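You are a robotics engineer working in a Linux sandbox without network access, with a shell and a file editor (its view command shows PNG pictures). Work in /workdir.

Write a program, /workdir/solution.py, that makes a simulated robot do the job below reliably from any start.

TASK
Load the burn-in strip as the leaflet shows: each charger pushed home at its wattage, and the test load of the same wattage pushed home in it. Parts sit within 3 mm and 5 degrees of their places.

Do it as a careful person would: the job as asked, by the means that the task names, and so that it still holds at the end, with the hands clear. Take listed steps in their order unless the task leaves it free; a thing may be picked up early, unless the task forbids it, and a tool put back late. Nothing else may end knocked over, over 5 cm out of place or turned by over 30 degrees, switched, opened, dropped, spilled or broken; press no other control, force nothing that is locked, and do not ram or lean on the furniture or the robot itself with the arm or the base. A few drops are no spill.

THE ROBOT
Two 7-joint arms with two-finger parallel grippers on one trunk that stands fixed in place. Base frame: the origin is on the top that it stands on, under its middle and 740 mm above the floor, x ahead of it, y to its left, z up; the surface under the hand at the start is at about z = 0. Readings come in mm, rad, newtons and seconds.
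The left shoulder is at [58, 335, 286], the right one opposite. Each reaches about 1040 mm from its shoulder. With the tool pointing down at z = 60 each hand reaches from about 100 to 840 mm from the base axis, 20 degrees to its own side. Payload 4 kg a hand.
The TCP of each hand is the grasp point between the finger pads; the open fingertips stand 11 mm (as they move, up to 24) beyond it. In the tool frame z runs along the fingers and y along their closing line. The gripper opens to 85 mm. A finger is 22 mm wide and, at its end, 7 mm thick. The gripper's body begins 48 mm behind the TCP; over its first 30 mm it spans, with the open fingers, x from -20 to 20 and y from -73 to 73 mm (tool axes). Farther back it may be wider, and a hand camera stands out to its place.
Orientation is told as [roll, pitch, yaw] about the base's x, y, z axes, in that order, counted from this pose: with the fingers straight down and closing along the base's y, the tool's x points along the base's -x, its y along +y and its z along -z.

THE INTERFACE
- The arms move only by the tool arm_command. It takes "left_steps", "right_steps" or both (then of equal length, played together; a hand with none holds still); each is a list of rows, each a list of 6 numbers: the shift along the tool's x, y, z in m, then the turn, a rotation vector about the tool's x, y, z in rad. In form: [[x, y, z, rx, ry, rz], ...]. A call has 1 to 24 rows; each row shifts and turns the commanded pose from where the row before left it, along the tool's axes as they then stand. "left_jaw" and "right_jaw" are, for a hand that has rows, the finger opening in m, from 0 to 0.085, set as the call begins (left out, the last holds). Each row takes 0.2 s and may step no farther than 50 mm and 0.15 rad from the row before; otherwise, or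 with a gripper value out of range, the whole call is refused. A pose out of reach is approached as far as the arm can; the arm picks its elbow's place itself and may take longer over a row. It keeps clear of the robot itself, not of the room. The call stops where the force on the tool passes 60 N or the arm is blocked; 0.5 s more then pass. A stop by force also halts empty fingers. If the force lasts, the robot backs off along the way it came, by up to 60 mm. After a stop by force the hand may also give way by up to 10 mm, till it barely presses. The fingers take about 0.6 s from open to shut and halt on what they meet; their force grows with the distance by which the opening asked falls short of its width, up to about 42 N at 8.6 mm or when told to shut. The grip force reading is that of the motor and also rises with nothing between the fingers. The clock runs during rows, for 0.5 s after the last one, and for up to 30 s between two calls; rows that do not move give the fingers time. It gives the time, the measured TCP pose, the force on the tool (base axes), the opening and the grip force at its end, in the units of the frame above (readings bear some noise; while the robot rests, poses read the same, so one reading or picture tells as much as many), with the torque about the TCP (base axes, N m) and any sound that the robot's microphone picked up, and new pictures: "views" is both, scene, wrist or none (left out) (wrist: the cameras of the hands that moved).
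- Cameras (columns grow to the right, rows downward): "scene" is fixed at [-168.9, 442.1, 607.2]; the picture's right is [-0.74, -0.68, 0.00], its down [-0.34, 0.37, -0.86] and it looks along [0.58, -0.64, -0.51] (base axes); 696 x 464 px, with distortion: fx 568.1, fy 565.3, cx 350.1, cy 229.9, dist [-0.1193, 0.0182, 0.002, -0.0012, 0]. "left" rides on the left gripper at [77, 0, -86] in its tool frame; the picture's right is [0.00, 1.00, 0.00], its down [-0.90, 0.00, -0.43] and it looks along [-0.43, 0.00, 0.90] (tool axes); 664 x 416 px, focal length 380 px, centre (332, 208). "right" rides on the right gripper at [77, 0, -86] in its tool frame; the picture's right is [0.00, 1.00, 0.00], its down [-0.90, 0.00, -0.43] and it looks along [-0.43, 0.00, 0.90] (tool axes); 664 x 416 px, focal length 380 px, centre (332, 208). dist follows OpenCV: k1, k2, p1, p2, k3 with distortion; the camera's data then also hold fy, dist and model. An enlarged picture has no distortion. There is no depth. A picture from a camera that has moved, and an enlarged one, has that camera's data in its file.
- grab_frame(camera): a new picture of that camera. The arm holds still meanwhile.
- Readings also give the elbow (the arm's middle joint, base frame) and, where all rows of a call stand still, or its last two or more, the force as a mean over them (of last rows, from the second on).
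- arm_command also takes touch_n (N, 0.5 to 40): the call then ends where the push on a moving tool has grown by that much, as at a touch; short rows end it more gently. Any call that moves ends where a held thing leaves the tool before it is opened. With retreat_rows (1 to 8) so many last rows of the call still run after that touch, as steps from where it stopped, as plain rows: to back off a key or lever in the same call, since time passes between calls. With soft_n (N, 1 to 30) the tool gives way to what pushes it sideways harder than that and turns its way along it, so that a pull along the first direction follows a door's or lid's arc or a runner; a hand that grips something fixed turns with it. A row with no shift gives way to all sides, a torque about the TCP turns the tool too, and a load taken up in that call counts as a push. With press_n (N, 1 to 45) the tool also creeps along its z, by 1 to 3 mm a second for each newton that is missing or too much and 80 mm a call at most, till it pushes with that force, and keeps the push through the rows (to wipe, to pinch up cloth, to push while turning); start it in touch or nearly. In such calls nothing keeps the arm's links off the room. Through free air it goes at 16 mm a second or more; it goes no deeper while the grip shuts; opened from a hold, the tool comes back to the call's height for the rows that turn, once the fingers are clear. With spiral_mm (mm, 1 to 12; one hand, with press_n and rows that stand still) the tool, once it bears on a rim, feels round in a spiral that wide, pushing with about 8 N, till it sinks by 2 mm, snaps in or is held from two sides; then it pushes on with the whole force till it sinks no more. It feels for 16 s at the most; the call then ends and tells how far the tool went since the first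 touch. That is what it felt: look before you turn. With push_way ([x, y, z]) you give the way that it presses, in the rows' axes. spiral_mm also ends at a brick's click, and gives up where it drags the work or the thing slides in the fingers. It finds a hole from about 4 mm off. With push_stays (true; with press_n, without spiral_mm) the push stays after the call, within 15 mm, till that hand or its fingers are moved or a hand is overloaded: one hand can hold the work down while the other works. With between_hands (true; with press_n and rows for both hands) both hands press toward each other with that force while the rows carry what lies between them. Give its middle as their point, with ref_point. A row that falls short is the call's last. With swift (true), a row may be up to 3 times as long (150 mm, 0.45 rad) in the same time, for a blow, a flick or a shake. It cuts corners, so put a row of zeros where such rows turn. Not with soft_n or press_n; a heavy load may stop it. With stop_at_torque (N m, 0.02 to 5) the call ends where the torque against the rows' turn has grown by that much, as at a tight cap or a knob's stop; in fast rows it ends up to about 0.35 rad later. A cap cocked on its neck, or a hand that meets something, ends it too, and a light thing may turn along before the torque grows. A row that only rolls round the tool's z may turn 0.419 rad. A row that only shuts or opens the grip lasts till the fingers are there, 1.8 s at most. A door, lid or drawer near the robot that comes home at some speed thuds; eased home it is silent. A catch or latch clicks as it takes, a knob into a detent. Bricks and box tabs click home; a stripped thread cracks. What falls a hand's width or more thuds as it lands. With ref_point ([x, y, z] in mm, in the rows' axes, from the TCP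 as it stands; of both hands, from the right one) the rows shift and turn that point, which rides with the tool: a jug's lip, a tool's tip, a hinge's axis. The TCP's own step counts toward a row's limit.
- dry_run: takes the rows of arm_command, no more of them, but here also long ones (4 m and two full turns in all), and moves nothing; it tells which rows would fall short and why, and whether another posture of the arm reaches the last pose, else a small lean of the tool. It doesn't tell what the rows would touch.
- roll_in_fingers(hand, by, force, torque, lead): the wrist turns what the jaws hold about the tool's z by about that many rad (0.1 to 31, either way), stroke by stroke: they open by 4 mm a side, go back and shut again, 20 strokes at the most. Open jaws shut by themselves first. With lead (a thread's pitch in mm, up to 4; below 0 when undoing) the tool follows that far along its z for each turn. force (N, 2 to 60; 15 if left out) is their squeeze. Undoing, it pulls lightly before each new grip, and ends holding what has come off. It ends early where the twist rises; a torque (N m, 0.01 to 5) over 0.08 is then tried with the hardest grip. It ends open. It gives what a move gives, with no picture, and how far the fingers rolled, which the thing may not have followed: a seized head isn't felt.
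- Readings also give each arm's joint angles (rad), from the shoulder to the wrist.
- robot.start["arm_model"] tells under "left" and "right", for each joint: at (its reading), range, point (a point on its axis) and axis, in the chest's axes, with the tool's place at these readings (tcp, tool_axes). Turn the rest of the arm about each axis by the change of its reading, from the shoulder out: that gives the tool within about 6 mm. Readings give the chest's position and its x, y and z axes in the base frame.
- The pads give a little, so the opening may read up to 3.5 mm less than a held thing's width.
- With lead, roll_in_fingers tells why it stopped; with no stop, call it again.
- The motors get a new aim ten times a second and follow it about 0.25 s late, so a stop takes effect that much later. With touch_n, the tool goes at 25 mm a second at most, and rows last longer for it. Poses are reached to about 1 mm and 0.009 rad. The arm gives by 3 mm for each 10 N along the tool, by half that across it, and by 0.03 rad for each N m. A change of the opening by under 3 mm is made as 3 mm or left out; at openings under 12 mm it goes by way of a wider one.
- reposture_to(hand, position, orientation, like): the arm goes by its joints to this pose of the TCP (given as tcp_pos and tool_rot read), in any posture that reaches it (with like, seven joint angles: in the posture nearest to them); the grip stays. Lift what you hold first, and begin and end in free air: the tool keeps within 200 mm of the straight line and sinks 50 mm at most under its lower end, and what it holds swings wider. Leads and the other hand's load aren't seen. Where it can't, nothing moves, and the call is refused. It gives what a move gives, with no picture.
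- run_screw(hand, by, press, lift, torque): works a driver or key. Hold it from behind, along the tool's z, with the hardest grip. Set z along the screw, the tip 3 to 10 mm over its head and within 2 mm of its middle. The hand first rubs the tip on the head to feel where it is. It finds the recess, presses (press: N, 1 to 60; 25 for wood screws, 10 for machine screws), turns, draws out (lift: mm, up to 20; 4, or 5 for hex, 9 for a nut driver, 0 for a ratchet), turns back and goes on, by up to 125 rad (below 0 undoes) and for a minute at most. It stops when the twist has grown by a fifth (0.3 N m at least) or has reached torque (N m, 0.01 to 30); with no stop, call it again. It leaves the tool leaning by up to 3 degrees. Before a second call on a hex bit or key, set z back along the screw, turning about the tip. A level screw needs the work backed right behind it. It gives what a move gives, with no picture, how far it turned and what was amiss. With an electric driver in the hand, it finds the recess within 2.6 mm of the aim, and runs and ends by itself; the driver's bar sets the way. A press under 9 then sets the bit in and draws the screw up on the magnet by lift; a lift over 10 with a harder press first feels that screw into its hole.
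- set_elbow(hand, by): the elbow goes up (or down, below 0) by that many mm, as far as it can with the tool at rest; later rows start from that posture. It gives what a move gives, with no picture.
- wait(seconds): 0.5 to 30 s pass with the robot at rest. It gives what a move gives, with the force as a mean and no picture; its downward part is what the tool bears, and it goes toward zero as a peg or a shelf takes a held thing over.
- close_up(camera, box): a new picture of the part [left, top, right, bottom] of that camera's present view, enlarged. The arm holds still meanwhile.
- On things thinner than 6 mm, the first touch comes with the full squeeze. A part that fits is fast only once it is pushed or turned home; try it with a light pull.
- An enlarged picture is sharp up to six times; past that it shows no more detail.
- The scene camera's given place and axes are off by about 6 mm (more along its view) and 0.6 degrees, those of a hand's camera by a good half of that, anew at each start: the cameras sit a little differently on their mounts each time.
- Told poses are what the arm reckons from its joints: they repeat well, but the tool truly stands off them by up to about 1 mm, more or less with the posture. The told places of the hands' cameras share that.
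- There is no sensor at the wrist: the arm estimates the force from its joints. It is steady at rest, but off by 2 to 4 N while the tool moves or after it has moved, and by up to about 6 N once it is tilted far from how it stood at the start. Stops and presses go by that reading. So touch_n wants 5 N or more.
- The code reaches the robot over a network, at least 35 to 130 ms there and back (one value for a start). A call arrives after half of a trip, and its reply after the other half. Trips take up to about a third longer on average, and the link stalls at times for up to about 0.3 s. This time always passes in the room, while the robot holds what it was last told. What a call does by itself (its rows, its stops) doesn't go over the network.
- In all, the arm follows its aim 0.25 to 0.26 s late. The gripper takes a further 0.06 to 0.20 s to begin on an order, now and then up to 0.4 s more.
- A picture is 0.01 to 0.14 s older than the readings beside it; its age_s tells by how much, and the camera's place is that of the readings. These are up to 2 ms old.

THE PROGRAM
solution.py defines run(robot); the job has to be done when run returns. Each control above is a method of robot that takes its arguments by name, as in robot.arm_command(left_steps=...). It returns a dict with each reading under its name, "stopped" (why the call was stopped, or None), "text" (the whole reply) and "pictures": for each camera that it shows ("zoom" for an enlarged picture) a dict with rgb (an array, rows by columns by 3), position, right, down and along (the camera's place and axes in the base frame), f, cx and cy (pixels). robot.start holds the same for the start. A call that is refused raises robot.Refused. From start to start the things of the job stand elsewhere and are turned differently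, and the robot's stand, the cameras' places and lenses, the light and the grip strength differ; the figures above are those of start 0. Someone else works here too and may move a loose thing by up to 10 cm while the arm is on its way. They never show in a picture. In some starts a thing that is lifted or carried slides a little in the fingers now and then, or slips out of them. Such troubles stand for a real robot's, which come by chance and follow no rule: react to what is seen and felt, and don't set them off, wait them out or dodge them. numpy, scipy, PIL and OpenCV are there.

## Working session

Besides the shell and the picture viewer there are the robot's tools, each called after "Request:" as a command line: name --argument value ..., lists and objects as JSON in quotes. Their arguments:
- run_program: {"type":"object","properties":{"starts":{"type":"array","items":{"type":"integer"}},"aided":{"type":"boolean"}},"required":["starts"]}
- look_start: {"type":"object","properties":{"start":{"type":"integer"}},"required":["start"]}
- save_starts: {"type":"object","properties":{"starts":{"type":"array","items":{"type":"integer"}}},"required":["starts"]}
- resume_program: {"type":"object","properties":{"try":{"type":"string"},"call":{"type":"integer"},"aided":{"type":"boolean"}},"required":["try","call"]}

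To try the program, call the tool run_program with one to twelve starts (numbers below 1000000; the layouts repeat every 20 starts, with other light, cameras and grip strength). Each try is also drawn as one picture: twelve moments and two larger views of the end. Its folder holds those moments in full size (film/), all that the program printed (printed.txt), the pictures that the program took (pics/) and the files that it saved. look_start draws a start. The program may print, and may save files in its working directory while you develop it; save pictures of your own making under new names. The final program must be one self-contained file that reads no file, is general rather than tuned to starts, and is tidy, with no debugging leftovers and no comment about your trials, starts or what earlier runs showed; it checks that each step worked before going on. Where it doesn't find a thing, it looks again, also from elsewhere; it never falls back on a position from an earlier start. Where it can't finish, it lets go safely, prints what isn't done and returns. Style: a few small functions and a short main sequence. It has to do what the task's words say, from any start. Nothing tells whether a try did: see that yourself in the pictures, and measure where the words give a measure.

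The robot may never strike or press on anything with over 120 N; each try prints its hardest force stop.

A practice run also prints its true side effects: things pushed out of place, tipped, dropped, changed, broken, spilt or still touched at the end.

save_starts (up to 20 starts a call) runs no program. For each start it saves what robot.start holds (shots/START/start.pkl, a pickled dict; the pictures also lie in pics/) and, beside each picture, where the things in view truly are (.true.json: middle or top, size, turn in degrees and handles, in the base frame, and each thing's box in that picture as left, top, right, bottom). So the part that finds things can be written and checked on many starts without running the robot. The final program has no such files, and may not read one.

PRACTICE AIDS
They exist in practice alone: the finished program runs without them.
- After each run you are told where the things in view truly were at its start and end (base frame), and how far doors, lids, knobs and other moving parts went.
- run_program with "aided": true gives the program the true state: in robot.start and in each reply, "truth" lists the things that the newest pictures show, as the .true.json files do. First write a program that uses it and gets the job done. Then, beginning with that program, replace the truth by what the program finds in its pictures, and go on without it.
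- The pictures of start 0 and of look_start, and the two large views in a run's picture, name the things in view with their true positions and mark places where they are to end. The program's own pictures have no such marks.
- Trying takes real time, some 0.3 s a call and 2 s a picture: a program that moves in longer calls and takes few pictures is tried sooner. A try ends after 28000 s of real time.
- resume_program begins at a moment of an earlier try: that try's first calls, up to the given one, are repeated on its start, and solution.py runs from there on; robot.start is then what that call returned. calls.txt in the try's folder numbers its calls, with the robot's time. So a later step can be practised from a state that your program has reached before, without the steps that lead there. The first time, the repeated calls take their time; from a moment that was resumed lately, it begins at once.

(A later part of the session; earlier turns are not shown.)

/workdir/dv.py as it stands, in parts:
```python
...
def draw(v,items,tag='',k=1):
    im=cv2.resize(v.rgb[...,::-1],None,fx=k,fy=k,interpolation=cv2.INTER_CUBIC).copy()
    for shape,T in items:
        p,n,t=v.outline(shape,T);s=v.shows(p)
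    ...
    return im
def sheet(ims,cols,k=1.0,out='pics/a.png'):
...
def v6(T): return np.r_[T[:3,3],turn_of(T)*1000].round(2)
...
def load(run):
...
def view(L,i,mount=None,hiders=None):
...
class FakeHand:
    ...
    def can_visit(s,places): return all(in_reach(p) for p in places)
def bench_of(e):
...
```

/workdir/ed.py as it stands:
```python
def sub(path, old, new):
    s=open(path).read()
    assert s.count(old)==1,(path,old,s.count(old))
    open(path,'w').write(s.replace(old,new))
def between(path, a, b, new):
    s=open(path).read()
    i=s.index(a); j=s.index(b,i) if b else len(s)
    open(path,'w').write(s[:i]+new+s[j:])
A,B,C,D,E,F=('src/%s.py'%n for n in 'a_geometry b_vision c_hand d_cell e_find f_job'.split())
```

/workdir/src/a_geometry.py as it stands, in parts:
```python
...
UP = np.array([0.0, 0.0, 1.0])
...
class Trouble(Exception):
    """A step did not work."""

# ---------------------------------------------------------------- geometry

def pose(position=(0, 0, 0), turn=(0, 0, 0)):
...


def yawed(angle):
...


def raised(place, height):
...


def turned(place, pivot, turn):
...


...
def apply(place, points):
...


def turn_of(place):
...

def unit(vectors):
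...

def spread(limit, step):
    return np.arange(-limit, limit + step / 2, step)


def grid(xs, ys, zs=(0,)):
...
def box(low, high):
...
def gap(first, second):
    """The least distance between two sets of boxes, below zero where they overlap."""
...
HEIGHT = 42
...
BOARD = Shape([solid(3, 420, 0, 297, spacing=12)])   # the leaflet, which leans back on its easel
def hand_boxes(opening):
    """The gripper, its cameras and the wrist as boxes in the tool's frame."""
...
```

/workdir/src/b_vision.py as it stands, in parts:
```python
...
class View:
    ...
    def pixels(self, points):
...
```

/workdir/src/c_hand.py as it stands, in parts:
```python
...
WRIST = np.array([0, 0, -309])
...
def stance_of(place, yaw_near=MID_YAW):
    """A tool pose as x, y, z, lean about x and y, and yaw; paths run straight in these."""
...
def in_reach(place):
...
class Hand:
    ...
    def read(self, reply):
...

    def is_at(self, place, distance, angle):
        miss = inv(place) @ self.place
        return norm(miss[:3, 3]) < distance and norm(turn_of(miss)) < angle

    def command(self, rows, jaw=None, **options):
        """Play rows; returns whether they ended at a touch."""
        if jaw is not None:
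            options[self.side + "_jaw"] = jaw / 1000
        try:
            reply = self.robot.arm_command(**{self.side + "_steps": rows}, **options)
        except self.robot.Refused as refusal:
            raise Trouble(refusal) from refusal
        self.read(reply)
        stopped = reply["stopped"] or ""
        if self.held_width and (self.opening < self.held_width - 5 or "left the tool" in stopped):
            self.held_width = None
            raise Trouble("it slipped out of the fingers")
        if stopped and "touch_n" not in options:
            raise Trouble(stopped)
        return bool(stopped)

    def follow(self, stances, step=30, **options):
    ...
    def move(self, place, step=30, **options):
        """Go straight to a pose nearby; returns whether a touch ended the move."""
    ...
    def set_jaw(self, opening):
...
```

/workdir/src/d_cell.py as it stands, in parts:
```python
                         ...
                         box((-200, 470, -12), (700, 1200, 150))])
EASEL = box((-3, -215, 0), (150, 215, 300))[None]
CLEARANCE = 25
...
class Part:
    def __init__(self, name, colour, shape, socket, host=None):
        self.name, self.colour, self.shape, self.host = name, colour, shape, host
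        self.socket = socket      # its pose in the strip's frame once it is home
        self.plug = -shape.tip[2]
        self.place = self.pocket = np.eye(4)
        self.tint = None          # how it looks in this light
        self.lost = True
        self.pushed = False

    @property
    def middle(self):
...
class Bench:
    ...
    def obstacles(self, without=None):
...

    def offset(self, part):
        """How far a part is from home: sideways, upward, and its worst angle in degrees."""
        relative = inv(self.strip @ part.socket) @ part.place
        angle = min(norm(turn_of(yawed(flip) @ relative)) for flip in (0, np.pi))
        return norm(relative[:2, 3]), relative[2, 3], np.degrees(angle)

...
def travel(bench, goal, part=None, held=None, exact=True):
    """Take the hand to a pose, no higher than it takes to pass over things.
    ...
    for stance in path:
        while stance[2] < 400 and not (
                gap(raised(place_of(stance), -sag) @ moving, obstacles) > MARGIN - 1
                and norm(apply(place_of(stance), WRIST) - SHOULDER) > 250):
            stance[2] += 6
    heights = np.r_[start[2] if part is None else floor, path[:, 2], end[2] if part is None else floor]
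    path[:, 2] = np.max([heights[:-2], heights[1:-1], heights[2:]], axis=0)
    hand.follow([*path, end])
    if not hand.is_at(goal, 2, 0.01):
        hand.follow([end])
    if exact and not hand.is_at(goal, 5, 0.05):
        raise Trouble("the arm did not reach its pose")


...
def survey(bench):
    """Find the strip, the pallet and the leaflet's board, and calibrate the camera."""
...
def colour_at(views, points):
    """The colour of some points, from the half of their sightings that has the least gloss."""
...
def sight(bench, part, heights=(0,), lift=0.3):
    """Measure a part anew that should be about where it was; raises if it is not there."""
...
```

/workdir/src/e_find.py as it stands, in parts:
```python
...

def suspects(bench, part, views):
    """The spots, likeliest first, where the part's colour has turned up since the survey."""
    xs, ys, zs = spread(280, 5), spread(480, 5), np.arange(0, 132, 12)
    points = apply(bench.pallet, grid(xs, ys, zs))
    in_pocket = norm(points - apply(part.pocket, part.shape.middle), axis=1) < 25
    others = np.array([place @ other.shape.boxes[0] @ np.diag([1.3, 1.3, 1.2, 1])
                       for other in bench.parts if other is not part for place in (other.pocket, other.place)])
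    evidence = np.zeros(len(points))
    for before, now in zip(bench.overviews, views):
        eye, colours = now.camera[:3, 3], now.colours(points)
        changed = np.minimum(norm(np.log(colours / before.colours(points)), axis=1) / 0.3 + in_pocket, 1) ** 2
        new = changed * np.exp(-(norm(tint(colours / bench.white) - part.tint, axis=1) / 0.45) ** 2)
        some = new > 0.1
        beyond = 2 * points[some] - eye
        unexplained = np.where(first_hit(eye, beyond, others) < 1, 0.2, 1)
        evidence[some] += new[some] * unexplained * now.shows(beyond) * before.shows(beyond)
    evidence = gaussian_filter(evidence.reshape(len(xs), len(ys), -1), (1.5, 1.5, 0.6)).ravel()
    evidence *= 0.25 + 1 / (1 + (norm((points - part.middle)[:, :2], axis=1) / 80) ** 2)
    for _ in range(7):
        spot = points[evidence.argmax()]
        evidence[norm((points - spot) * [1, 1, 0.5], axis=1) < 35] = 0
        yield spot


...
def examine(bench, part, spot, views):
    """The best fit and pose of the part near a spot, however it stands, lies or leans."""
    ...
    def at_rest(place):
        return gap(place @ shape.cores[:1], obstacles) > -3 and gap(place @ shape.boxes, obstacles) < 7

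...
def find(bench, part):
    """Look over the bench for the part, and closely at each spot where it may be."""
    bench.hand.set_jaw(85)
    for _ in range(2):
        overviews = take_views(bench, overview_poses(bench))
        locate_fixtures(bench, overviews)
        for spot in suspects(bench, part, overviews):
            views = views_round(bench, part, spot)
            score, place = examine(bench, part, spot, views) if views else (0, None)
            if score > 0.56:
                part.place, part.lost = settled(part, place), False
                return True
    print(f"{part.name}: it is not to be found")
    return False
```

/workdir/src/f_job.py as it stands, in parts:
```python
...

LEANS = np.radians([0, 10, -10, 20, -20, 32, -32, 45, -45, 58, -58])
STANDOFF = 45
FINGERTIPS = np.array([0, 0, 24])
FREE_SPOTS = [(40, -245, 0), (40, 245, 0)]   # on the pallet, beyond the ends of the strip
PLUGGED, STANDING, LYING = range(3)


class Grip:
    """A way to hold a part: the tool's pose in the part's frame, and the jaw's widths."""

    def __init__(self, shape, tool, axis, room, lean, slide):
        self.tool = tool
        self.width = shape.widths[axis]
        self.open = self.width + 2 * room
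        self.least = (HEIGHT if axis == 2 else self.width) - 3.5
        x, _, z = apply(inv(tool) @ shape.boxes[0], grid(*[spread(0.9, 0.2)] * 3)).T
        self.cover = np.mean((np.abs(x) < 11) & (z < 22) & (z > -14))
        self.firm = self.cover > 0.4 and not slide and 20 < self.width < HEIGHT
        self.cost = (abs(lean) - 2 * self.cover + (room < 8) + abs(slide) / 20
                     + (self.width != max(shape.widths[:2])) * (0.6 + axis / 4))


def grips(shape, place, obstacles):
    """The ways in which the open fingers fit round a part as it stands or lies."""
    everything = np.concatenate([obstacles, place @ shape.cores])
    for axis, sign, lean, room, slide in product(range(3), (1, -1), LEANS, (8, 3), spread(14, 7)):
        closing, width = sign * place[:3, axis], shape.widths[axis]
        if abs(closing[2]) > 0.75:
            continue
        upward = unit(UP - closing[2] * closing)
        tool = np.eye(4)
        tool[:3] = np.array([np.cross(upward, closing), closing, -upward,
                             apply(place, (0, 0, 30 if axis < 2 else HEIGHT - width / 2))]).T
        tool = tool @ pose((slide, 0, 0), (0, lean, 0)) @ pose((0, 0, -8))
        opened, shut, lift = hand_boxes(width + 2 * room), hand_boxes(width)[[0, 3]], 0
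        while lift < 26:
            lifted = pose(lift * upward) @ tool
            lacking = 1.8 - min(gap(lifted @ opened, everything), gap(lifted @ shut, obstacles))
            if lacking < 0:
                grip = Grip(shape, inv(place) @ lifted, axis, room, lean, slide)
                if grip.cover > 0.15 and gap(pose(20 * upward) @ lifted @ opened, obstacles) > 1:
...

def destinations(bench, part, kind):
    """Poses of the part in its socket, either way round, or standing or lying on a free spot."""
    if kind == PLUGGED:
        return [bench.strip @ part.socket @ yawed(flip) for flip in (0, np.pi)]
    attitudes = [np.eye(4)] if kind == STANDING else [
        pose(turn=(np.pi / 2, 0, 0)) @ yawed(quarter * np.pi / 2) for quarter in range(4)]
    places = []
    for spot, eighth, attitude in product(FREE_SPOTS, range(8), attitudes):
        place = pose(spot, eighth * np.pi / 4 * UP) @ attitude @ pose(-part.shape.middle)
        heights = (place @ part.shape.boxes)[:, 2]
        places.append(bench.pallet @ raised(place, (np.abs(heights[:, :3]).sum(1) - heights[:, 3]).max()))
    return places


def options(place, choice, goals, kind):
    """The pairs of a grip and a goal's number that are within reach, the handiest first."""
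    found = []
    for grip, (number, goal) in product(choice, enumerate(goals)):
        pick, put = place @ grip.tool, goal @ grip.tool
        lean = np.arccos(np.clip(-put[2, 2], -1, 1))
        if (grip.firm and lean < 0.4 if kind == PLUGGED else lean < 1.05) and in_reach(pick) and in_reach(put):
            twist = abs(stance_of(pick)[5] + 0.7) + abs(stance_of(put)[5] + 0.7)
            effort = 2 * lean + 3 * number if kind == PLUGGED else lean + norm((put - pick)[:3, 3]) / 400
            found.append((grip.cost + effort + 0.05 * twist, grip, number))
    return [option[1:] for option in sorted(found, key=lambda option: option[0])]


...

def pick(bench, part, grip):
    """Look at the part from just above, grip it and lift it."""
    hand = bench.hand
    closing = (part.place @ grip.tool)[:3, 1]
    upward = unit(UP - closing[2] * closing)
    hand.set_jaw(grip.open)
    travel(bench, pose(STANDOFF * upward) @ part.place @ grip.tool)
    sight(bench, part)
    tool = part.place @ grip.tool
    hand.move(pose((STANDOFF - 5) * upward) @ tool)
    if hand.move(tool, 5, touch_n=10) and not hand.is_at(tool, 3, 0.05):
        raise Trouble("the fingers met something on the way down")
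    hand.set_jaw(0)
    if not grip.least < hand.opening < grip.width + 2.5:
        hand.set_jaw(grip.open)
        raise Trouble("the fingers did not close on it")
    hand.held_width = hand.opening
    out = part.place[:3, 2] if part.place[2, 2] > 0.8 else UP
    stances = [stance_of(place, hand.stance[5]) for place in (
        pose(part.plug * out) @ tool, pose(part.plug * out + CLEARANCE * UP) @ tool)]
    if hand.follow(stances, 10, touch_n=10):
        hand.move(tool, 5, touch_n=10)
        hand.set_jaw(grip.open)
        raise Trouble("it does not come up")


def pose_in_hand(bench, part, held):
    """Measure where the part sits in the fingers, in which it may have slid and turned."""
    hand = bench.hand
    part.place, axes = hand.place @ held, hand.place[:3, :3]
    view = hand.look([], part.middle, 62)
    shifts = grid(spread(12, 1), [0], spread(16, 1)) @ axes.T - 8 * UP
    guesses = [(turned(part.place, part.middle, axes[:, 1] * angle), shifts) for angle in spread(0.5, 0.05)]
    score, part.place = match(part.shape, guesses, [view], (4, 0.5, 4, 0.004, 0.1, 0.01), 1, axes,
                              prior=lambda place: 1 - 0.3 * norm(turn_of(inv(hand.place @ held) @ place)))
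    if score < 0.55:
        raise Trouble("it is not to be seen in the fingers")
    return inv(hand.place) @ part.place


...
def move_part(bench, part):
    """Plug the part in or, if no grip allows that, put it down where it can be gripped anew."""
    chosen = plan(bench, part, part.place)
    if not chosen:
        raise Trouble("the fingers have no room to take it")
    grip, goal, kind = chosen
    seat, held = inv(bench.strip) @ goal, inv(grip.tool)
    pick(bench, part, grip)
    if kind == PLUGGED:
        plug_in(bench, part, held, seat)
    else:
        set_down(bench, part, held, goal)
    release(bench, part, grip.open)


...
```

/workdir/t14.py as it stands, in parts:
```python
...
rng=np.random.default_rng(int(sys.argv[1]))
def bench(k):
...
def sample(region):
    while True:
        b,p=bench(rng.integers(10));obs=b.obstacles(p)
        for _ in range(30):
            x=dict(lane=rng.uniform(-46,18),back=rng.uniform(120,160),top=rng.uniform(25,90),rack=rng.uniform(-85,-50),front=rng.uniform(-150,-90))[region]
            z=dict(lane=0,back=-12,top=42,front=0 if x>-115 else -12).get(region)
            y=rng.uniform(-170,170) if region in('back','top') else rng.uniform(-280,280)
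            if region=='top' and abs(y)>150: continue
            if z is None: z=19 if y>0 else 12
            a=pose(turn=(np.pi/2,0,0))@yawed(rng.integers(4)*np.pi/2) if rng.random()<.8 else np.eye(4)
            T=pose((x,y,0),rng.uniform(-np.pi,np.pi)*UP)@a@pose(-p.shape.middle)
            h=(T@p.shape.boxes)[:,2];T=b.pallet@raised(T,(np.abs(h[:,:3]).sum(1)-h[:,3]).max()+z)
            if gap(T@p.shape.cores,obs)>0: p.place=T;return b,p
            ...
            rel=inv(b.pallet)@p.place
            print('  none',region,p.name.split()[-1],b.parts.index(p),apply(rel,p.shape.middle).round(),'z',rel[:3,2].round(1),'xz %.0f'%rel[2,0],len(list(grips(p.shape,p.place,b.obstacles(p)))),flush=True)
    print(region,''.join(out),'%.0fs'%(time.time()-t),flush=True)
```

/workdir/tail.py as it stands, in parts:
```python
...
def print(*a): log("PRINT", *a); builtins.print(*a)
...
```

```bash
cd /workdir && for id in 353 448; do t=$(grep "views \[$id\]" runs/015_start46/out.txt | awk '{print $1}'); awk -v a=$(python3 -c "print($t-42)") -v b=$t '$1>=a && $1<=b' runs/015_start46/out.txt | grep -E "cmd|PLAN" | sed -E 's/ +/ /g' | cut -c1-190; echo; done; grep SURVEY runs/015_start46/out.txt | sed -E 's/ +/ /g'; python3 - <<'EOF'
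import pickle
L=pickle.load(open('/workdir/runs/015_start46/log.pkl','rb'))
print([(i,e['tag']) for i,e in enumerate(L) if 300<i<450 and e['kind']=='view' and e['truth'] and any('leaflet' in str(t.get('name')) for t in e['truth'])])
EOF
```

```text
1451.0 cmd set_jaw r 2 [ 265.6 -416.1 169.9] [ 0. -0. -0.79] F [ 2. 0.4 -1.1] 48.4 j [-2.6 -0.1 -2.1 2.3 -0.1 0.8 2.9] e [ 77. -304. 706.]
1452.2 cmd travel r 24 [ 266.9 -416.6 107. ] [-0.02 -0.02 -0.89] F [ 0.9 -1. -0.1] 48.4 j [-3. -0.2 -2.5 2.5 -0.3 0.5 3.1] e [ 163. -303. 693.] right hand out of reach, approached as far as 
1455.0 cmd travel r 12 [ 262.6 -391.7 101.3] [ 0.04 0.11 -1.85] F [ 0.8 -0.1 -0.5] 48.4 j [-2.6 -0.6 -1.6 2.5 -1. 0.9 3.1] e [ 272. -192. 623.] right hand out of reach, approached as far as 
1460.3 cmd travel r 24 [ 342. -487.8 85.2] [0.12 0.5 1.77] F [ 1. -0.4 0.4] 48.4 j [-2.3 -1.5 -1.3 2.3 -1.3 1.2 0.2] e [346. -24. 325.]
1461.5 cmd travel r 3 [ 349.2 -495.9 84.8] [0. 0.56 1.52] F [ 0.2 -0.2 -0.1] 48.4 j [-2.3 -1.5 -1.3 2.3 -1.3 1.2 -0.1] e [347. -22. 296.]
1462.6 cmd pick r 2 [ 349.7 -496. 79.8] [-0.01 0.55 1.52] F [ 2. -0.7 0.6] 48.4 j [-2.3 -1.5 -1.3 2.3 -1.3 1.2 -0.1] e [347. -23. 295.]
1464.9 cmd pick r 9 [ 349.8 -496.1 40.5] [0. 0.56 1.52] F [ 1.5 -0.9 2. ] 48.4 j [-2.3 -1.6 -1.4 2.3 -1.4 1.2 -0.1] e [345. -21. 260.]
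1466.2 cmd set_jaw r 2 [ 349.5 -495.7 40.4] [0. 0.56 1.53] F [ 1. -1.1 0.1] 32.0 j [-2.3 -1.6 -1.4 2.3 -1.4 1.2 -0.1] e [344. -21. 261.]
1468.6 cmd pick r 6 [ 349.5 -495.3 80.7] [-0. 0.56 1.52] F [ 1.7 -1.2 -2.5] 32.0 j [-2.3 -1.5 -1.3 2.3 -1.3 1.2 -0.1] e [345. -21. 293.]
1473.8 cmd travel r 23 [ 333.5 -494.9 86.8] [-0. -1.01 -3.14] F [ 0.5 -0.5 -0.3] 32.0 j [-2.9 -1.4 -1.9 1.4 -0.4 1.8 1.1] e [ 463. -229. 355.]
1477.4 cmd set_down r 15 [ 332.8 -495.6 62.9] [ 0.01 -1.02 3.14] F [-0.7 0. 0.9] 32.0 j [-2.9 -1.4 -1.9 1.4 -0.5 1.7 1. ] e [ 466. -231. 337.] stopped in row 15 (right hand): the force on th
1478.4 cmd set_down r 2 [ 332.8 -495.5 63.8] [ 0.01 -1.01 3.13] F [-0.4 -0.1 -0.2] 32.0 j [-2.9 -1.4 -1.9 1.4 -0.5 1.7 1. ] e [ 466. -231. 337.]
1479.5 cmd set_jaw r 2 [ 332.8 -495.5 63.8] [ 0.01 -1.01 3.13] F [-0.4 -0.1 0.4] 48.4 j [-2.9 -1.4 -1.9 1.4 -0.5 1.7 1. ] e [ 466. -231. 337.]
1480.8 cmd release r 4 [ 332.5 -495.7 108.9] [ 0.01 -1.01 3.13] F [-0.4 -0.1 -0.4] 48.4 j [-2.9 -1.4 -1.9 1.4 -0.4 1.8 1.1] e [ 460. -227. 367.]
1480.8 PLAN 65 W green charger w 32.0 48.0 cover 0.48 [ 320.04 -495.41 66. 0. -0. -3.14] [ 346.44 -369.84 91.89 0. -0. -4.71] kind 0 3s
1482.6 cmd set_jaw r 2 [ 332.5 -495.8 108.7] [ 0.01 -1.01 3.13] F [-0.4 -0.1 -0.4] 48.4 j [-2.9 -1.4 -1.9 1.4 -0.4 1.8 1.1] e [ 460. -228. 367.]
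1484.9 cmd travel r 9 [ 320.5 -495.8 111.5] [-0. -0. 3.14] F [ 0.6 0.6 -1.6] 48.4 j [-2.8 -0.7 -1.8 2.2 -0.9 1. 1.6] e [ 329. -235. 596.]

1914.4 cmd pick r 10 [ 224. -490. 51.4] [ 0. -0.16 2.38] F [0.6 1. 0.2] 39.6 j [-3.1 -1.3 -1.5 2.4 -1.1 1.4 1.5] e [ 460. -286. 409.]
1915.9 cmd set_jaw r 2 [ 224. -490. 51.4] [ 0. -0.16 2.38] F [0.7 1. 0.4] 23.9 j [-3.1 -1.3 -1.5 2.4 -1.1 1.4 1.5] e [ 460. -286. 409.]
1916.6 cmd pick r 5 [ 224. -490. 51.4] [ 0. -0.16 2.38] F [0.7 1. 0.3] 23.9 j [-3.1 -1.3 -1.5 2.4 -1.1 1.4 1.5] e [ 460. -286. 409.] right hand out of reach, approached as far as the arm can
1919.4 cmd travel r 11 [ 320.4 -491.6 64.2] [-0. -0.18 1.57] F [-0.7 -1.4 -1.4] 23.9 j [-3. -1.3 -1.4 2.2 -1.2 1.7 0.5] e [ 463. -267. 389.]
1923.0 cmd set_down r 16 [ 320.2 -492.9 40.1] [ 0. -0.18 1.57] F [0.6 1.3 0.3] 23.9 j [-3. -1.3 -1.5 2.2 -1.3 1.7 0.5] e [ 468. -271. 372.] stopped in row 15 (right hand): the force on the t
1923.9 cmd set_down r 2 [ 320.2 -493.1 41.2] [ 0. -0.18 1.57] F [ 0.7 0.1 -0.1] 23.9 j [-3. -1.3 -1.5 2.2 -1.3 1.7 0.5] e [ 468. -271. 373.]
1925.0 cmd set_jaw r 2 [ 320.3 -493.1 41.2] [ 0. -0.17 1.57] F [ 0.2 0.5 -0.2] 39.6 j [-3. -1.3 -1.5 2.2 -1.3 1.7 0.5] e [ 468. -270. 372.]
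1926.4 cmd release r 4 [ 320. -492.5 86.4] [ 0. -0.17 1.57] F [ 1.2 0.5 -2. ] 39.6 j [-3. -1.3 -1.4 2.1 -1.1 1.7 0.5] e [ 457. -263. 410.]
1926.4 PLAN 65 W orange test load w 24.0 40.0 cover 0.25 [ 320.08 -479.37 40.03 -0.56 0. -4.71] [ 340.85 -495.88 62.24 0. 1.01 -3.14] kind 1 3s
1929.1 cmd set_jaw r 2 [ 319.9 -492.5 86.1] [ 0. -0.17 1.57] F [ 1.1 0.6 -2.1] 39.6 j [-3. -1.3 -1.4 2.1 -1.1 1.7 0.5] e [ 457. -263. 410.]
1931.1 cmd travel r 7 [ 320.3 -479.4 85.2] [0. 0.56 1.57] F [ 1.1 -1.2 -1.4] 39.6 j [-2.3 -1.7 -1.1 2.4 -1.3 1.4 0.1] e [343. -23. 234.]
1932.1 cmd pick r 2 [ 319.9 -479.5 79.5] [0. 0.56 1.57] F [ 0.8 -0.4 -0.4] 39.6 j [-2.3 -1.7 -1.1 2.4 -1.3 1.4 0.1] e [343. -23. 229.]
1934.5 cmd pick r 9 [ 321.2 -480. 40.4] [0. 0.54 1.56] F [ 0.6 -1.7 0.2] 39.6 j [-2.3 -1.8 -1.2 2.4 -1.5 1.4 0. ] e [337. -27. 192.]
1935.8 cmd set_jaw r 2 [ 321.2 -480. 40.3] [0. 0.54 1.56] F [ 1. -1.2 -0.6] 23.9 j [-2.3 -1.8 -1.2 2.4 -1.5 1.4 0. ] e [337. -27. 192.]
1937.9 cmd pick r 5 [ 320.6 -478.9 73.5] [0. 0.55 1.56] F [ 0.9 -0.8 -1.5] 23.9 j [-2.3 -1.7 -1.1 2.4 -1.3 1.4 0.1] e [342. -24. 222.]
1943.1 cmd travel r 23 [ 340.6 -495.6 87.3] [ 0.01 -1.01 3.14] F [-0.6 0. 0.2] 23.9 j [-2.9 -1.5 -1.8 1.4 -0.5 1.9 1.2] e [ 465. -219. 312.]
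1946.8 cmd set_down r 16 [ 340.7 -495.7 62.4] [ 0.01 -1.02 3.14] F [-0.8 -0.8 2.8] 23.9 j [-2.9 -1.5 -1.8 1.3 -0.6 1.8 1.1] e [ 467. -221. 294.] stopped in row 16 (right hand): the force on 
1947.7 cmd set_down r 2 [ 340.8 -495.7 63.3] [ 0.01 -1.02 3.14] F [-0.2 -0.7 0.5] 23.9 j [-2.9 -1.5 -1.8 1.4 -0.6 1.8 1.1] e [ 467. -221. 296.]
1949.0 cmd set_jaw r 2 [ 340.8 -495.7 63.3] [ 0.01 -1.02 3.14] F [-0.2 -0.7 0.7] 39.6 j [-2.9 -1.5 -1.8 1.4 -0.6 1.8 1.1] e [ 467. -221. 296.]
1950.4 cmd release r 4 [ 340.4 -495.7 108.6] [ 0.01 -1.02 3.14] F [ 0.1 -1.3 -1.6] 39.6 j [-2.9 -1.5 -1.8 1.4 -0.5 1.9 1.2] e [ 464. -219. 326.]
1950.4 PLAN 65 W orange test load w 24.0 40.0 cover 0.80 [ 320.06 -495.86 59. 0. -0. -3.14] [ 346.42 -370.1 133.89 0. -0. -3.14] kind 0 5s
1952.1 cmd set_jaw r 2 [ 340.4 -495.7 108.5] [ 0.01 -1.02 3.14] F [ 0.1 -1.3 -1.6] 39.6 j [-2.9 -1.5 -1.8 1.4 -0.5 1.9 1.2] e [ 464. -219. 326.]
1954.5 cmd travel r 9 [ 320.4 -496. 104. ] [ 0. -0. 3.14] F [ 1.3 1.3 -1.4] 39.6 j [-2.8 -0.9 -1.6 2.2 -1. 1.2 1.8] e [ 376. -212. 537.]

 35.8 SURVEY [ 337.7 -250. 54. 0.3 -0.4 -0. ] [ 279.8 -250.6 12. 0. 0. -0.5] [ 0.8 0.4 0.8 -5.7 -1.6 -3.3] [145.2 55.4 -12. 0.5 470. -1.8]
[(301, 'take_views'), (305, 'views_round'), (306, 'views_round'), (307, 'views_round'), (308, 'views_round'), (313, 'sight'), (316, 'sight'), (318, 'pose_in_hand'), (320, 'track_strip'), (322, 'pose_in_hand'), (324, 'track_strip'), (326, 'sight'), (328, 'track_strip'), (330, 'sight'), (333, 'sight'), (335, 'take_views'), (336, 'take_views'), (337, 'take_views'), (338, 'take_views'), (342, 'views_round'), (343, 'views_round'), (344, 'views_round'), (345, 'views_round'), (350, 'sight'), (353, 'sight'), (355, 'pose_in_hand'), (357, 'track_strip'), (359, 'pose_in_hand'), (361, 'track_strip'), (363, 'track_strip'),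 (365, 'sight'), (368, 'sight'), (370, 'take_views'), (371, 'take_views'), (372, 'take_views'), (373, 'take_views'), (377, 'views_round'), (378, 'views_round'), (379, 'views_round'), (380, 'views_round'), (385, 'sight'), (387, 'take_views'), (388, 'take_views'), (389, 'take_views'), (390, 'take_views'), (394, 'views_round'), (395, 'views_round'), (396, 'views_round'), (397, 'views_round'), (402, 'sight'), (405, 'sight'), (407, 'take_views'), (408, 'take_views'), (409, 'take_views'), (410, 'take_views'), (414, 'views_round'), (415, 'views_round'), (416, 'views_round'), (417, 'views_round'), (422, 'sight'), (425, 'sight'), (427, 'take_views'), (428, 'take_views'), (429, 'take_views'), (430, 'take_views'), (434, 'views_round'), (435, 'views_round'), (436, 'views_round'), (437, 'views_round'), (442, 'sight'), (445, 'sight'), (448, 'sight')]
```

```bash
cd /workdir && cat > t24.py <<'EOF'
from dv import *
ims=[]
for run,name,true in (('015_start33','gold',(399,-24,38)),('015_start51','green',(438,-451,16))):
    L=load(run)
    es=[e for e in L if e['kind']=='examine' and name in e['part']]
    print([(e['spot'].round().astype(int).tolist(),len(e['views']),round(e['score'],2)) for e in es[:8]])
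    s=[e for e in L if e['kind']=='suspects' and name in e['part']][0]
    b,p=bench_of(s);print(b.pallet[:3,3],v6(inv(b.pallet)@b.board),p.middle)
    for i in s['views']:
        v=view(L,i);im=draw(v,[],name);x,y=v.pixels(np.array(true,float));cv2.circle(im,(int(x),int(y)),28,(0,0,255),1);ims.append(im)
sheet(ims,4,.62)
EOF
python3 t24.py
```

```text
[([459, -682, 96], 4, np.float64(0.0)), ([434, -642, 132], 4, np.float64(0.24)), ([560, -87, 60], 4, np.float64(0.0)), ([520, -237, 36], 4, np.float64(0.0)), ([610, -47, 12], 3, np.float64(0.0)), ([429, -677, 132], 4, np.float64(0.0)), ([530, -107, 96], 4, np.float64(0.41)), ([449, -682, 108], 4, np.float64(0.26))]
[ 329.9   -201.594   12.   ] [ 174.8    34.22  -11.97   33.6   469.39 -139.98] [397.778 -80.746 214.65 ]
[([430, -436, 36], 4, np.float64(0.0)), ([370, -341, 132], 4, np.float64(0.0)), ([445, -466, 12], 4, np.float64(0.0)), ([390, -371, 96], 4, np.float64(0.0)), ([405, -416, 72], 4, np.float64(0.41)), ([370, -416, 132], 4, np.float64(0.0)), ([430, -421, 120], 3, np.float64(0.36)), ([430, -441, 36], 4, np.float64(0.0))]
[ 280.23  -200.987   12.   ] [157.75 -11.98 -11.96  15.72 470.03 -66.99] [ 346.756 -319.931  210.6  ]
```

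View /workdir/pics/a.png

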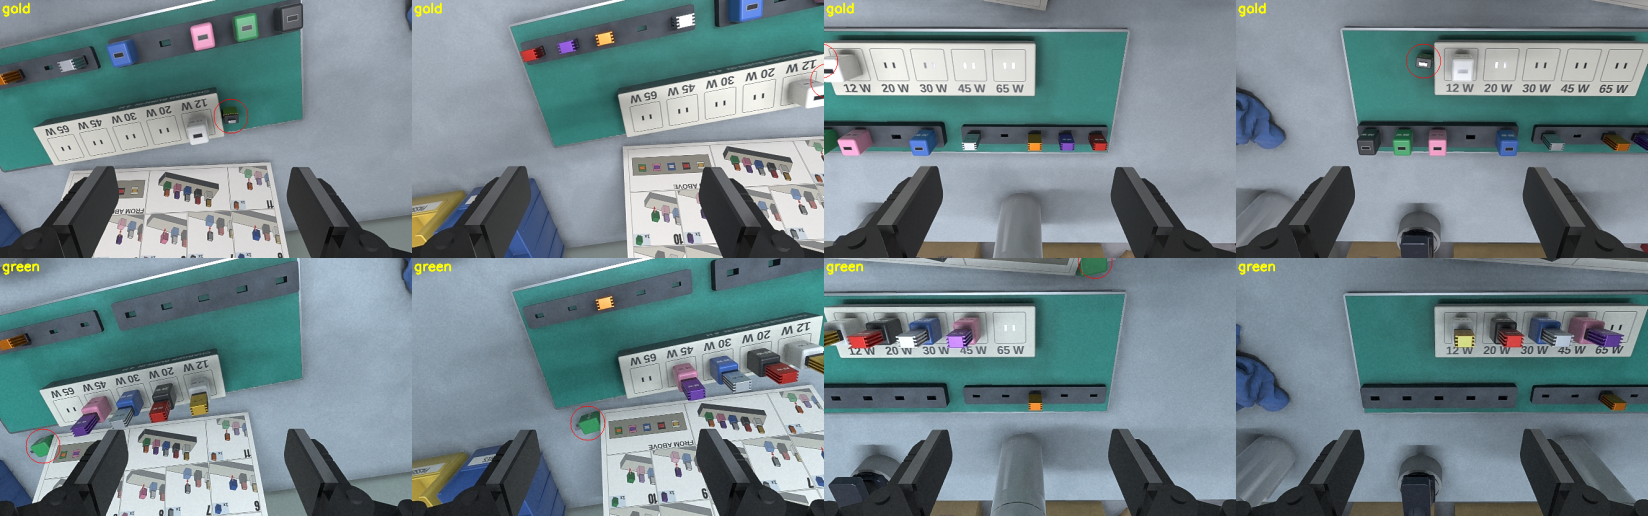

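```bash
cd /workdir && cat > t25.py <<'EOF'
from dv import *
L=load('015_start51')
e=[e for e in L if e['kind']=='examine' and 'green' in e['part']][0]
b,p=bench_of(e);vs=[view(L,i) for i in e['views']]
obs=b.obstacles(p)
b.obstacles=lambda w=None: obs[:1]
s,T=examine(b,p,e['spot'],vs)
print(s,apply(T,p.shape.middle),T[:3,2],[round(gap(T@p.shape.cores[:1],o[None]),1) for o in obs[:5]])
tr=[t for x in L if x['kind']=='view' and x['truth'] for t in x['truth'] if 'leaflet' in str(t.get('name'))]
print(tr[0],tr[-1]['centre'],apply(b.board,(0,0,148)))
sheet([draw(v,[(p.shape,T),(BOARD,b.board)]) for v in vs[:3]],3,.6)
for run in sorted(glob.glob('runs/01[345]_*')):
    L=load(run[5:]);tr=[t for x in L if x['kind']=='view' and x['truth'] for t in x['truth'] if 'leaflet' in str(t.get('name'))]
    st=[x for x in L if x['kind']=='plan' and 'board' in x['state']]
    if st and tr: B=st[0]['state']['board'];print(run[5:],(inv(B)@np.r_[tr[0]['centre'],1])[:3].round(0),round(np.degrees(np.arctan2(B[1,1],B[0,1]))-180-tr[0]['yaw'],1),end='; ')
EOF
python3 t25.py
```

```text
0.6877440843025691 [ 436.602 -444.092   16.4  ] [-0.186  0.98   0.065] [np.float64(1.6), np.float64(66.7), np.float64(690.4), np.float64(-7.7), np.float64(338.8)]
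{'name': 'burn-in leaflet', 'centre': [530.0, -219.0, 133.0], 'size': [420.0, 193.0, 265.0], 'yaw': -94.0, 'tilt': 0, 'foot_top_z': [0.0, 265.0]} [530.0, -219.0, 133.0] [ 504.876 -217.561  131.976]
014_start20 [ 21.   0. 160.] -0.4; 014_start21 [ 22.  -1. 161.] -0.0; 014_start22 [ 21.   0. 160.] 0.1; 014_start23 [ 24.   0. 161.] -0.5; 014_start24 [ 20.   1. 159.] -0.4; 014_start25 [ 21.  -0. 160.] 0.2; 014_start26 [ 23.   0. 161.] -0.2; 014_start27 [ 21.  -1. 160.] 0.3; 014_start28 [ 22.   0. 160.] -0.1; 014_start29 [ 22.   7. 160.] 0.2; 014_start30 [ 21.   0. 160.] -0.1; 014_start31 [ 22.  -1. 161.] -0.0; 015_start33 [ 22.   1. 160.] -0.3; 015_start40 [ 22.   0. 160.] -0.4; 015_start44 [ 23.  -1. 161.] -0.3; 015_start45 [ 21.   1. 160.] 0.2; 015_start46 [ 22.   0. 160.] -0.1; 015_start51 [ 22.   0. 160.] 0.1; 
```

View /workdir/pics/a.png

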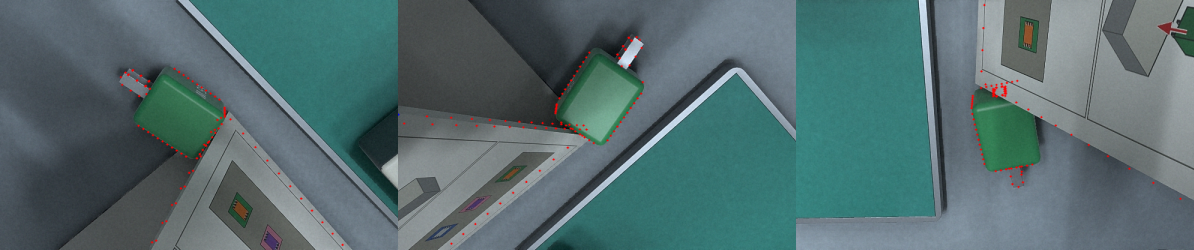

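```bash
cd /workdir && cp -r src src_v3 && python3 - <<'EOF'
from ed import *
sub(D,"EASEL = box((-3, -215, 0), (150, 215, 300))[None]","EASEL = box((-2, -210, 0), (150, 210, 298))[None]")
sub(D,'''        self.lost = True
        self.pushed = False
''','''        self.lost = True
        self.pushed = False
        self.bad_grips = []       # the tool's poses at which the fingers could not take it
''')
sub(D,'''    def offset(self, part):''','''    def admits(self, place):
        """Whether a pose of the tool is within reach and keeps the forearm in front of the easel."""
        return in_reach(place) and apply(inv(self.board) @ place, WRIST)[0] < -60

    def offset(self, part):''')
sub(E,'''def suspects(bench, part, views):
    """The spots, likeliest first, where the part's colour has turned up since the survey."""''','''def suspects(bench, part, views, leeway):
    """The spots, likeliest first, where something of about the part's colour has turned up."""''')
sub(E,"/ 0.45) ** 2)","/ leeway) ** 2)")
sub(E,"obstacles) > -3 and","obstacles) > -5 and")
sub(E,'''    for _ in range(2):
        overviews''','''    for leeway in (0.45, 3):
        overviews''')
sub(E,"suspects(bench, part, overviews)","suspects(bench, part, overviews, leeway)")
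between(F,"LEANS =","def destinations",'''LEANS = np.radians([0, 10, -10, 20, -20, 32, -32, 45, -45, 58, -58])
SKEWS = np.radians([25, -25, 45, -45])
STANDOFF = 45
FINGERTIPS = np.array([0, 0, 24])
FREE_SPOTS = [(40, -245, 0), (40, 245, 0)]   # on the pallet, beyond the ends of the strip
PLUGGED, STANDING, LYING, INVERTED = range(4)
RESTS = {STANDING: [np.eye(4)],
         LYING: [pose(turn=(np.pi / 2, 0, 0)) @ yawed(quarter * np.pi / 2) for quarter in range(4)],
         INVERTED: [pose(turn=(np.pi, 0, 0))]}


class Grip:
    """A way to take a part: the jaw's widths and, in the part's frame, the tool's poses.

    Fingers that come at a skew turn the part into line as they close.
    """

    def __init__(self, shape, axis, lean, slide, room, skew):
        self.open_at = self.tool = np.eye(4)   # before and after the fingers close
        self.width = shape.widths[axis]
        self.open = (self.width + 22 * abs(np.sin(skew))) / np.cos(skew) + 2 * room
        self.least = (HEIGHT if axis == 2 else self.width) - 3.5
        self.firm = not slide and not skew and 20 < self.width < HEIGHT
        self.cost = (abs(lean) + 2 * abs(skew) + (room < 8) + abs(slide) / 20
                     + (self.width != max(shape.widths[:2])) * (0.6 + axis / 4))


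def cover(shape, tool):
    """The share of a part that lies between the pads; tool is in the part's frame."""
    x, _, z = apply(inv(tool) @ shape.boxes[0], grid(*[spread(0.9, 0.2)] * 3)).T
    return np.mean((np.abs(x) < 11) & (z < 22) & (z > -14))


def grips(shape, place, obstacles, skews):
    """The ways in which the open fingers fit round a part as it stands or lies."""
    everything = np.concatenate([obstacles, place @ shape.cores])
    for axis, sign, lean, slide, room, skew in product(range(3), (1, -1), LEANS, spread(14, 7), (8, 3), skews):
        grip = Grip(shape, axis, lean, slide, room, skew)
        middle = apply(place, (0, 0, 30 if axis < 2 else HEIGHT - grip.width / 2))
        in_line = turned(place, middle, skew * UP)
        closing = sign * in_line[:3, axis]
        if abs(closing[2]) > 0.75 or grip.open > 85:
            continue
        upward = unit(UP - closing[2] * closing)
        tool = np.eye(4)
        tool[:3] = np.array([np.cross(upward, closing), closing, -upward, middle]).T
        tool = tool @ pose((slide, 0, 0), (0, lean, 0)) @ pose((0, 0, -8))
        opened, shut = hand_boxes(grip.open), hand_boxes(grip.width)[[0, 3]]
        while (share := cover(shape, inv(in_line) @ tool)) > 0.15:
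            lacking = 1.8 - min(gap(tool @ opened, everything), gap(tool @ shut, obstacles))
            if lacking < 0:
                if gap(pose(20 * upward) @ tool @ opened, obstacles) > 1:
                    grip.open_at, grip.tool = inv(place) @ tool, inv(in_line) @ tool
                    grip.firm, grip.cost = grip.firm and share > 0.4, grip.cost - 2 * share
                    yield grip
                break
            tool = pose((int(lacking) + 1) * upward) @ tool


''')
sub(F,'''    attitudes = [np.eye(4)] if kind == STANDING else [
        pose(turn=(np.pi / 2, 0, 0)) @ yawed(quarter * np.pi / 2) for quarter in range(4)]
''','')
sub(F,"product(FREE_SPOTS, range(8), attitudes)","product(FREE_SPOTS, range(8), RESTS[kind])")
sub(F,'''"""Poses of the part in its socket, either way round, or standing or lying on a free spot."""''','''"""Poses of the part in its socket, either way round, or at rest on a free spot."""''')
between(F,"def options","# ------",'''def options(bench, place, choice, goals, kind):
    """The pairs of a grip and a goal's number that are within reach, the handiest first."""
    found = []
    for grip, (number, goal) in product(choice, enumerate(goals)):
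        pick, put = place @ grip.open_at, goal @ grip.tool
        lean = np.arccos(np.clip(-put[2, 2], -1, 1))
        if (grip.firm and lean < 0.4 if kind == PLUGGED else lean < 1.05) and bench.admits(put):
            twist = abs(stance_of(pick)[5] + 0.7) + abs(stance_of(put)[5] + 0.7)
            effort = 2 * lean + 3 * number if kind == PLUGGED else lean + norm((put - pick)[:3, 3]) / 400
            found.append((grip.cost + effort + 0.05 * twist, grip, number))
    return [option[1:] for option in sorted(found, key=lambda option: option[0])]


def plan(bench, part, place, worst=INVERTED, skews=(0,)):
    """A grip and a goal that bring the part from a place nearer to being plugged in, or None."""
    obstacles = bench.obstacles(part)
    choice = [grip for grip in grips(part.shape, place, obstacles, skews) if bench.admits(place @ grip.open_at)
              and not any(is_near(place @ grip.open_at, bad, 10, 0.25) for bad in part.bad_grips)]
    for kind in range(worst + 1):
        goals, dead_ends = destinations(bench, part, kind), set()
        for grip, number in options(bench, place, choice, goals, kind):
            goal = goals[number]
            pick, put, boxes = place @ grip.open_at, goal @ grip.tool, hand_boxes(grip.open)
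            if (number not in dead_ends and gap(put @ boxes, obstacles) > 1 and gap(put @ boxes[6:], obstacles) > 6
                    and bench.hand.can_visit([raised(pick, STANDOFF), pick, raised(put, STANDOFF), put])):
                if kind == PLUGGED or plan(bench, part, goal, kind - 1):
                    return grip, goal, kind
                dead_ends.add(number)
    return None


''')
sub(A,'''def spread(limit, step):''','''def is_near(first, second, distance, angle):
    miss = inv(first) @ second
    return norm(miss[:3, 3]) < distance and norm(turn_of(miss)) < angle


def spread(limit, step):''')
between(C,"    def is_at","    def command","")
s=open(D).read().replace("hand.is_at(goal,","is_near(hand.place, goal,");open(D,'w').write(s)
between(F,"def pick(","def pose_in_hand",'''def abandon(bench, part, grip, reason):
    part.bad_grips.append(part.place @ grip.open_at)
    bench.hand.set_jaw(grip.open)
    raise Trouble(reason)


def pick(bench, part, grip):
    """Look at the part from just above, grip it and lift it."""
    hand = bench.hand
    closing = (part.place @ grip.open_at)[:3, 1]
    upward = unit(UP - closing[2] * closing)
    hand.set_jaw(grip.open)
    travel(bench, pose(STANDOFF * upward) @ part.place @ grip.open_at)
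    sight(bench, part)
    tool = part.place @ grip.open_at
    hand.move(pose((STANDOFF - 5) * upward) @ tool)
    if hand.move(tool, 5, touch_n=10) and not is_near(hand.place, tool, 3, 0.05):
        abandon(bench, part, grip, "the fingers met something on the way down")
    hand.set_jaw(0)
    if not grip.least < hand.opening < grip.open - 3.5:
        abandon(bench, part, grip, "the fingers did not close on it")
    hand.held_width = hand.opening
    out = part.place[:3, 2] if part.place[2, 2] > 0.8 else UP
    stances = [stance_of(place, hand.stance[5]) for place in (
        pose(part.plug * out) @ tool, pose(part.plug * out + CLEARANCE * UP) @ tool)]
    if hand.follow(stances, 10, touch_n=10):
        hand.move(tool, 5, touch_n=10)
        abandon(bench, part, grip, "it does not come up")


''')
sub(F,"chosen = plan(bench, part, part.place)\n","chosen = plan(bench, part, part.place) or plan(bench, part, part.place, skews=SKEWS)\n")
EOF
grep -n "is_at" src/*.py; python3 --version; cat > t26.py <<'EOF'
from dv import *
import sys
seen=set()
for run in sys.argv[1:]:
    L=load(run)
    for e in L:
        if e['kind']!='plan':continue
        b,p=bench_of(e);rel=inv(b.pallet)@p.place;key=(run,p.name,tuple((apply(rel,p.shape.middle)/15).round()),round(rel[2,2]))
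        if key in seen or norm(p.place-p.pocket)<1e-6 or abs(apply(rel,p.shape.middle)[1])>240 and abs(rel[0,3]-40)<30:continue
        seen.add(key);t=time.time()
        r=plan(b,p,p.place);sk=0
        if not r: r=plan(b,p,p.place,skews=SKEWS);sk=1
        m=apply(rel,p.shape.middle)
        if sk or m[0]>100 or r[2]==3: print(run[4:],p.name.split()[2],m.round(),'z%.1f'%rel[2,2],'skew'*sk,r and (r[0].width,round(r[0].open),round(cover(p.shape,r[0].tool),2),r[2],stance_of(p.place@r[0].open_at)[3:].round(2)),'%.0fs'%(time.time()-t),flush=True)
print(len(seen))
EOF
(timeout 560 python3 t26.py 015_start33 015_start40 015_start51 > o1.txt 2>&1 &) ; timeout 560 python3 t26.py 015_start44 015_start45 015_start46 > o2.txt 2>&1; sleep 5; cat o1.txt o2.txt
```

```text
Python 3.13.15
start33 black [148.  65.   3.] z-0.0  (np.float64(32.0), 48, np.float64(0.2), 2, array([ 0.  , -0.  , -0.88])) 2s
start33 pink [138.   7.   3.] z-0.0  (np.int64(58), 74, np.float64(0.21), 2, array([ 0.02,  0.35, -0.04])) 2s
start33 green [136. -99.   9.] z-1.0  (np.float64(30.0), 46, np.float64(0.54), 3, array([-0.,  0., -0.])) 4s
26
start44 blue [143. -74.   4.] z-0.0  (np.float64(32.0), 48, np.float64(0.2), 2, array([ 0.  ,  0.  , -2.23])) 6s
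start44 silver [143.  75.  -3.] z-0.0  (np.float64(24.0), 30, np.float64(0.2), 2, array([-0.  , -0.  , -2.29])) 3s
start44 pink [149. -55.   9.] z-1.0  (np.float64(32.0), 48, np.float64(0.17), 2, array([ 0.54, -0.16, -5.  ])) 3s
start44 green [ 135. -139.   11.] z0.4  (np.float64(30.0), 46, np.float64(0.39), 1, array([-0.02, -0.17, -0.09])) 1s
start45 blue [ 156. -105.    4.] z-0.0  (np.int64(58), 74, np.float64(0.72), 2, array([-0.  , -0.  ,  0.21])) 3s
35
```

```bash
cd /workdir && python3 - <<'EOF'
from ed import *
sub('t14.py',"if rng.random()<.8 else np.eye(4)","if rng.random()<.75 else pose(turn=(np.pi*(rng.random()<.7),0,0))")
sub('t14.py','''r=plan(b,p,p.place)
        out.append('-' if r is None else str(r[2]))''','''r=plan(b,p,p.place);sk=r is None
        r=r or plan(b,p,p.place,skews=SKEWS)
        out.append('-' if r is None else 's' if sk else str(r[2]))''')
sub('t14.py',"len(list(grips(p.shape,p.place,b.obstacles(p))))","len(list(grips(p.shape,p.place,b.obstacles(p),(0,)))),'board %.0f'%(inv(b.pallet)@b.board)[0,3],'pallet',b.pallet[:2,3]")
EOF
(timeout 570 python3 t14.py 1 back 60 > o1.txt 2>&1 &) ; timeout 570 python3 t14.py 2 lane,front,rack,top 25 > o2.txt 2>&1; sleep 3; cat o1.txt o2.txt
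```

```text
  none back load 9 [133.  79.  -5.] z [-0.1 -1.   0. ] xz 1 0 board 167 pallet [ 330. -250.]
  none back load 9 [134. -63.  -5.] z [-0.2  1.   0. ] xz -1 0 board 161 pallet [ 280. -250.]
  none back charger 6 [130. -32.   4.] z [ 0.1 -1.   0. ] xz -1 0 board 155 pallet [ 330. -150.]
  none back charger 8 [145.  61.   4.] z [ 0.8 -0.6  0. ] xz -1 0 board 178 pallet [ 280. -100.]
  none back charger 6 [144.  90.   4.] z [1.  0.1 0. ] xz 1 0 board 182 pallet [ 280. -250.]
back 2302203232122232200-023-3213132122322-2303122232221102-1-232 169s
lane 23121022222122022s3311222 76s
front 022221220112222s113121200 67s
rack 1122112s1222211121s111221 76s
top 22s11s2212212102112220013 74s
```

```bash
cd /workdir && cat > t27.py <<'EOF'
from dv import *
import sys
for run in sys.argv[1:]:
    L=load(run);out=[];seen=set()
    for n,s in enumerate(L):
        if s['kind']!='suspects':continue
        b,p=bench_of(s);b.overviews=[view(L,i) for i in s['before']]
        ok=[e for e in L[n:] if e['kind']=='examine' and e['part']==s['part'] and e['score']>.56]
        true=apply(ok[0]['place'],p.shape.middle) if ok else np.array((399,-24,38) if 'gold' in p.name else (438,-451,16))
        key=(p.name,tuple((true/20).round()))
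        if key in seen: continue
        seen.add(key)
        b.white=colour_at(b.overviews,apply(b.strip,grid([-7,23],spread(120,60))))
        vs=[view(L,i) for i in s['views']];r=''
        for lee in (.45,3):
            d=[norm((x-true)*[1,1,.7]) for x in suspects(b,p,vs,lee)]
            k=[i for i,x in enumerate(d) if x<30];r+=str(k[0]) if k else '-'
        out.append(p.name.split()[2][:3]+r)
    print(run,*out,flush=True)
EOF
(timeout 570 python3 t27.py 015_start33 015_start40 015_start51 > o1.txt 2>&1 &) ; timeout 570 python3 t27.py 015_start44 015_start45 015_start46 > o2.txt 2>&1; sleep 3; cat o1.txt o2.txt; sed -i 's/^b.obstacles=lambda.*//; /^tr=/,$d' t25.py; python3 t25.py
```

```text
015_start33 whi00 gol-6 bla01 bla00 red00 blu00 blu00 sil00 pin00 gre0-
015_start40 whi00 gol00 bla00 red03 blu00 sil00 pin06 pur00 gre00 ora00 ora00
015_start51 whi00 gol00 bla01 red00 blu00 sil00 pin03 pin00 pin00 pur05 gre0-
015_start44 whi00 gol00 bla05 red00 blu00 sil2- pin0- gre02 ora02
015_start45 whi01 whi00 whi00 whi00 whi0- gol00 bla00 red00 red00 blu0- blu00 sil00 pin00 pur00 gre00 ora00
015_start46 whi00 gol00 bla00 bla00 red00 blu00 sil00 pin00 pur00 gre06 ora00 ora00 ora00 ora00
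0.6877440843025691 [ 436.602 -444.092   16.4  ] [-0.186  0.98   0.065] [np.float64(1.6), np.float64(66.7), np.float64(690.4), np.float64(-2.7), np.float64(338.8)]
```

```bash
cd /workdir && cat > t28.py <<'EOF'
from dv import *
ims=[]
for run,name in (('015_start33','gold'),('015_start44','silver')):
    L=load(run)
    s=[e for e in L if e['kind']=='suspects' and name in e['part']][0]
    b,p=bench_of(s);b.overviews=[view(L,i) for i in s['before']];vs=[view(L,i) for i in s['views']]
    b.white=colour_at(b.overviews,apply(b.strip,grid([-7,23],spread(120,60))))
    sp=list(suspects(b,p,vs,3));print([x.round().astype(int).tolist() for x in sp])
    for v,w in zip(vs,b.overviews):
        d=np.minimum(norm(np.log(v.image/w.image),axis=2)/.3,1)**2
        im=cv2.cvtColor((d*255).astype(np.uint8),cv2.COLOR_GRAY2BGR)
        for k,x in enumerate(sp):
            u=v.pixels(x);cv2.putText(im,str(k),(int(u[0]),int(u[1])),0,.8,(0,0,255),2)
        ims.append(im)
sheet(ims,4,.55)
EOF
python3 t28.py
```

```text
[[430, -102, 72], [355, -87, 48], [420, -62, 12], [420, -117, 12], [360, -122, 12], [435, -132, 132], [400, -32, 12]]
[[433, -45, 96], [353, -40, 60], [423, -55, 12], [438, -15, 132], [378, -85, 120], [428, -105, 48], [343, -55, 132]]
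```

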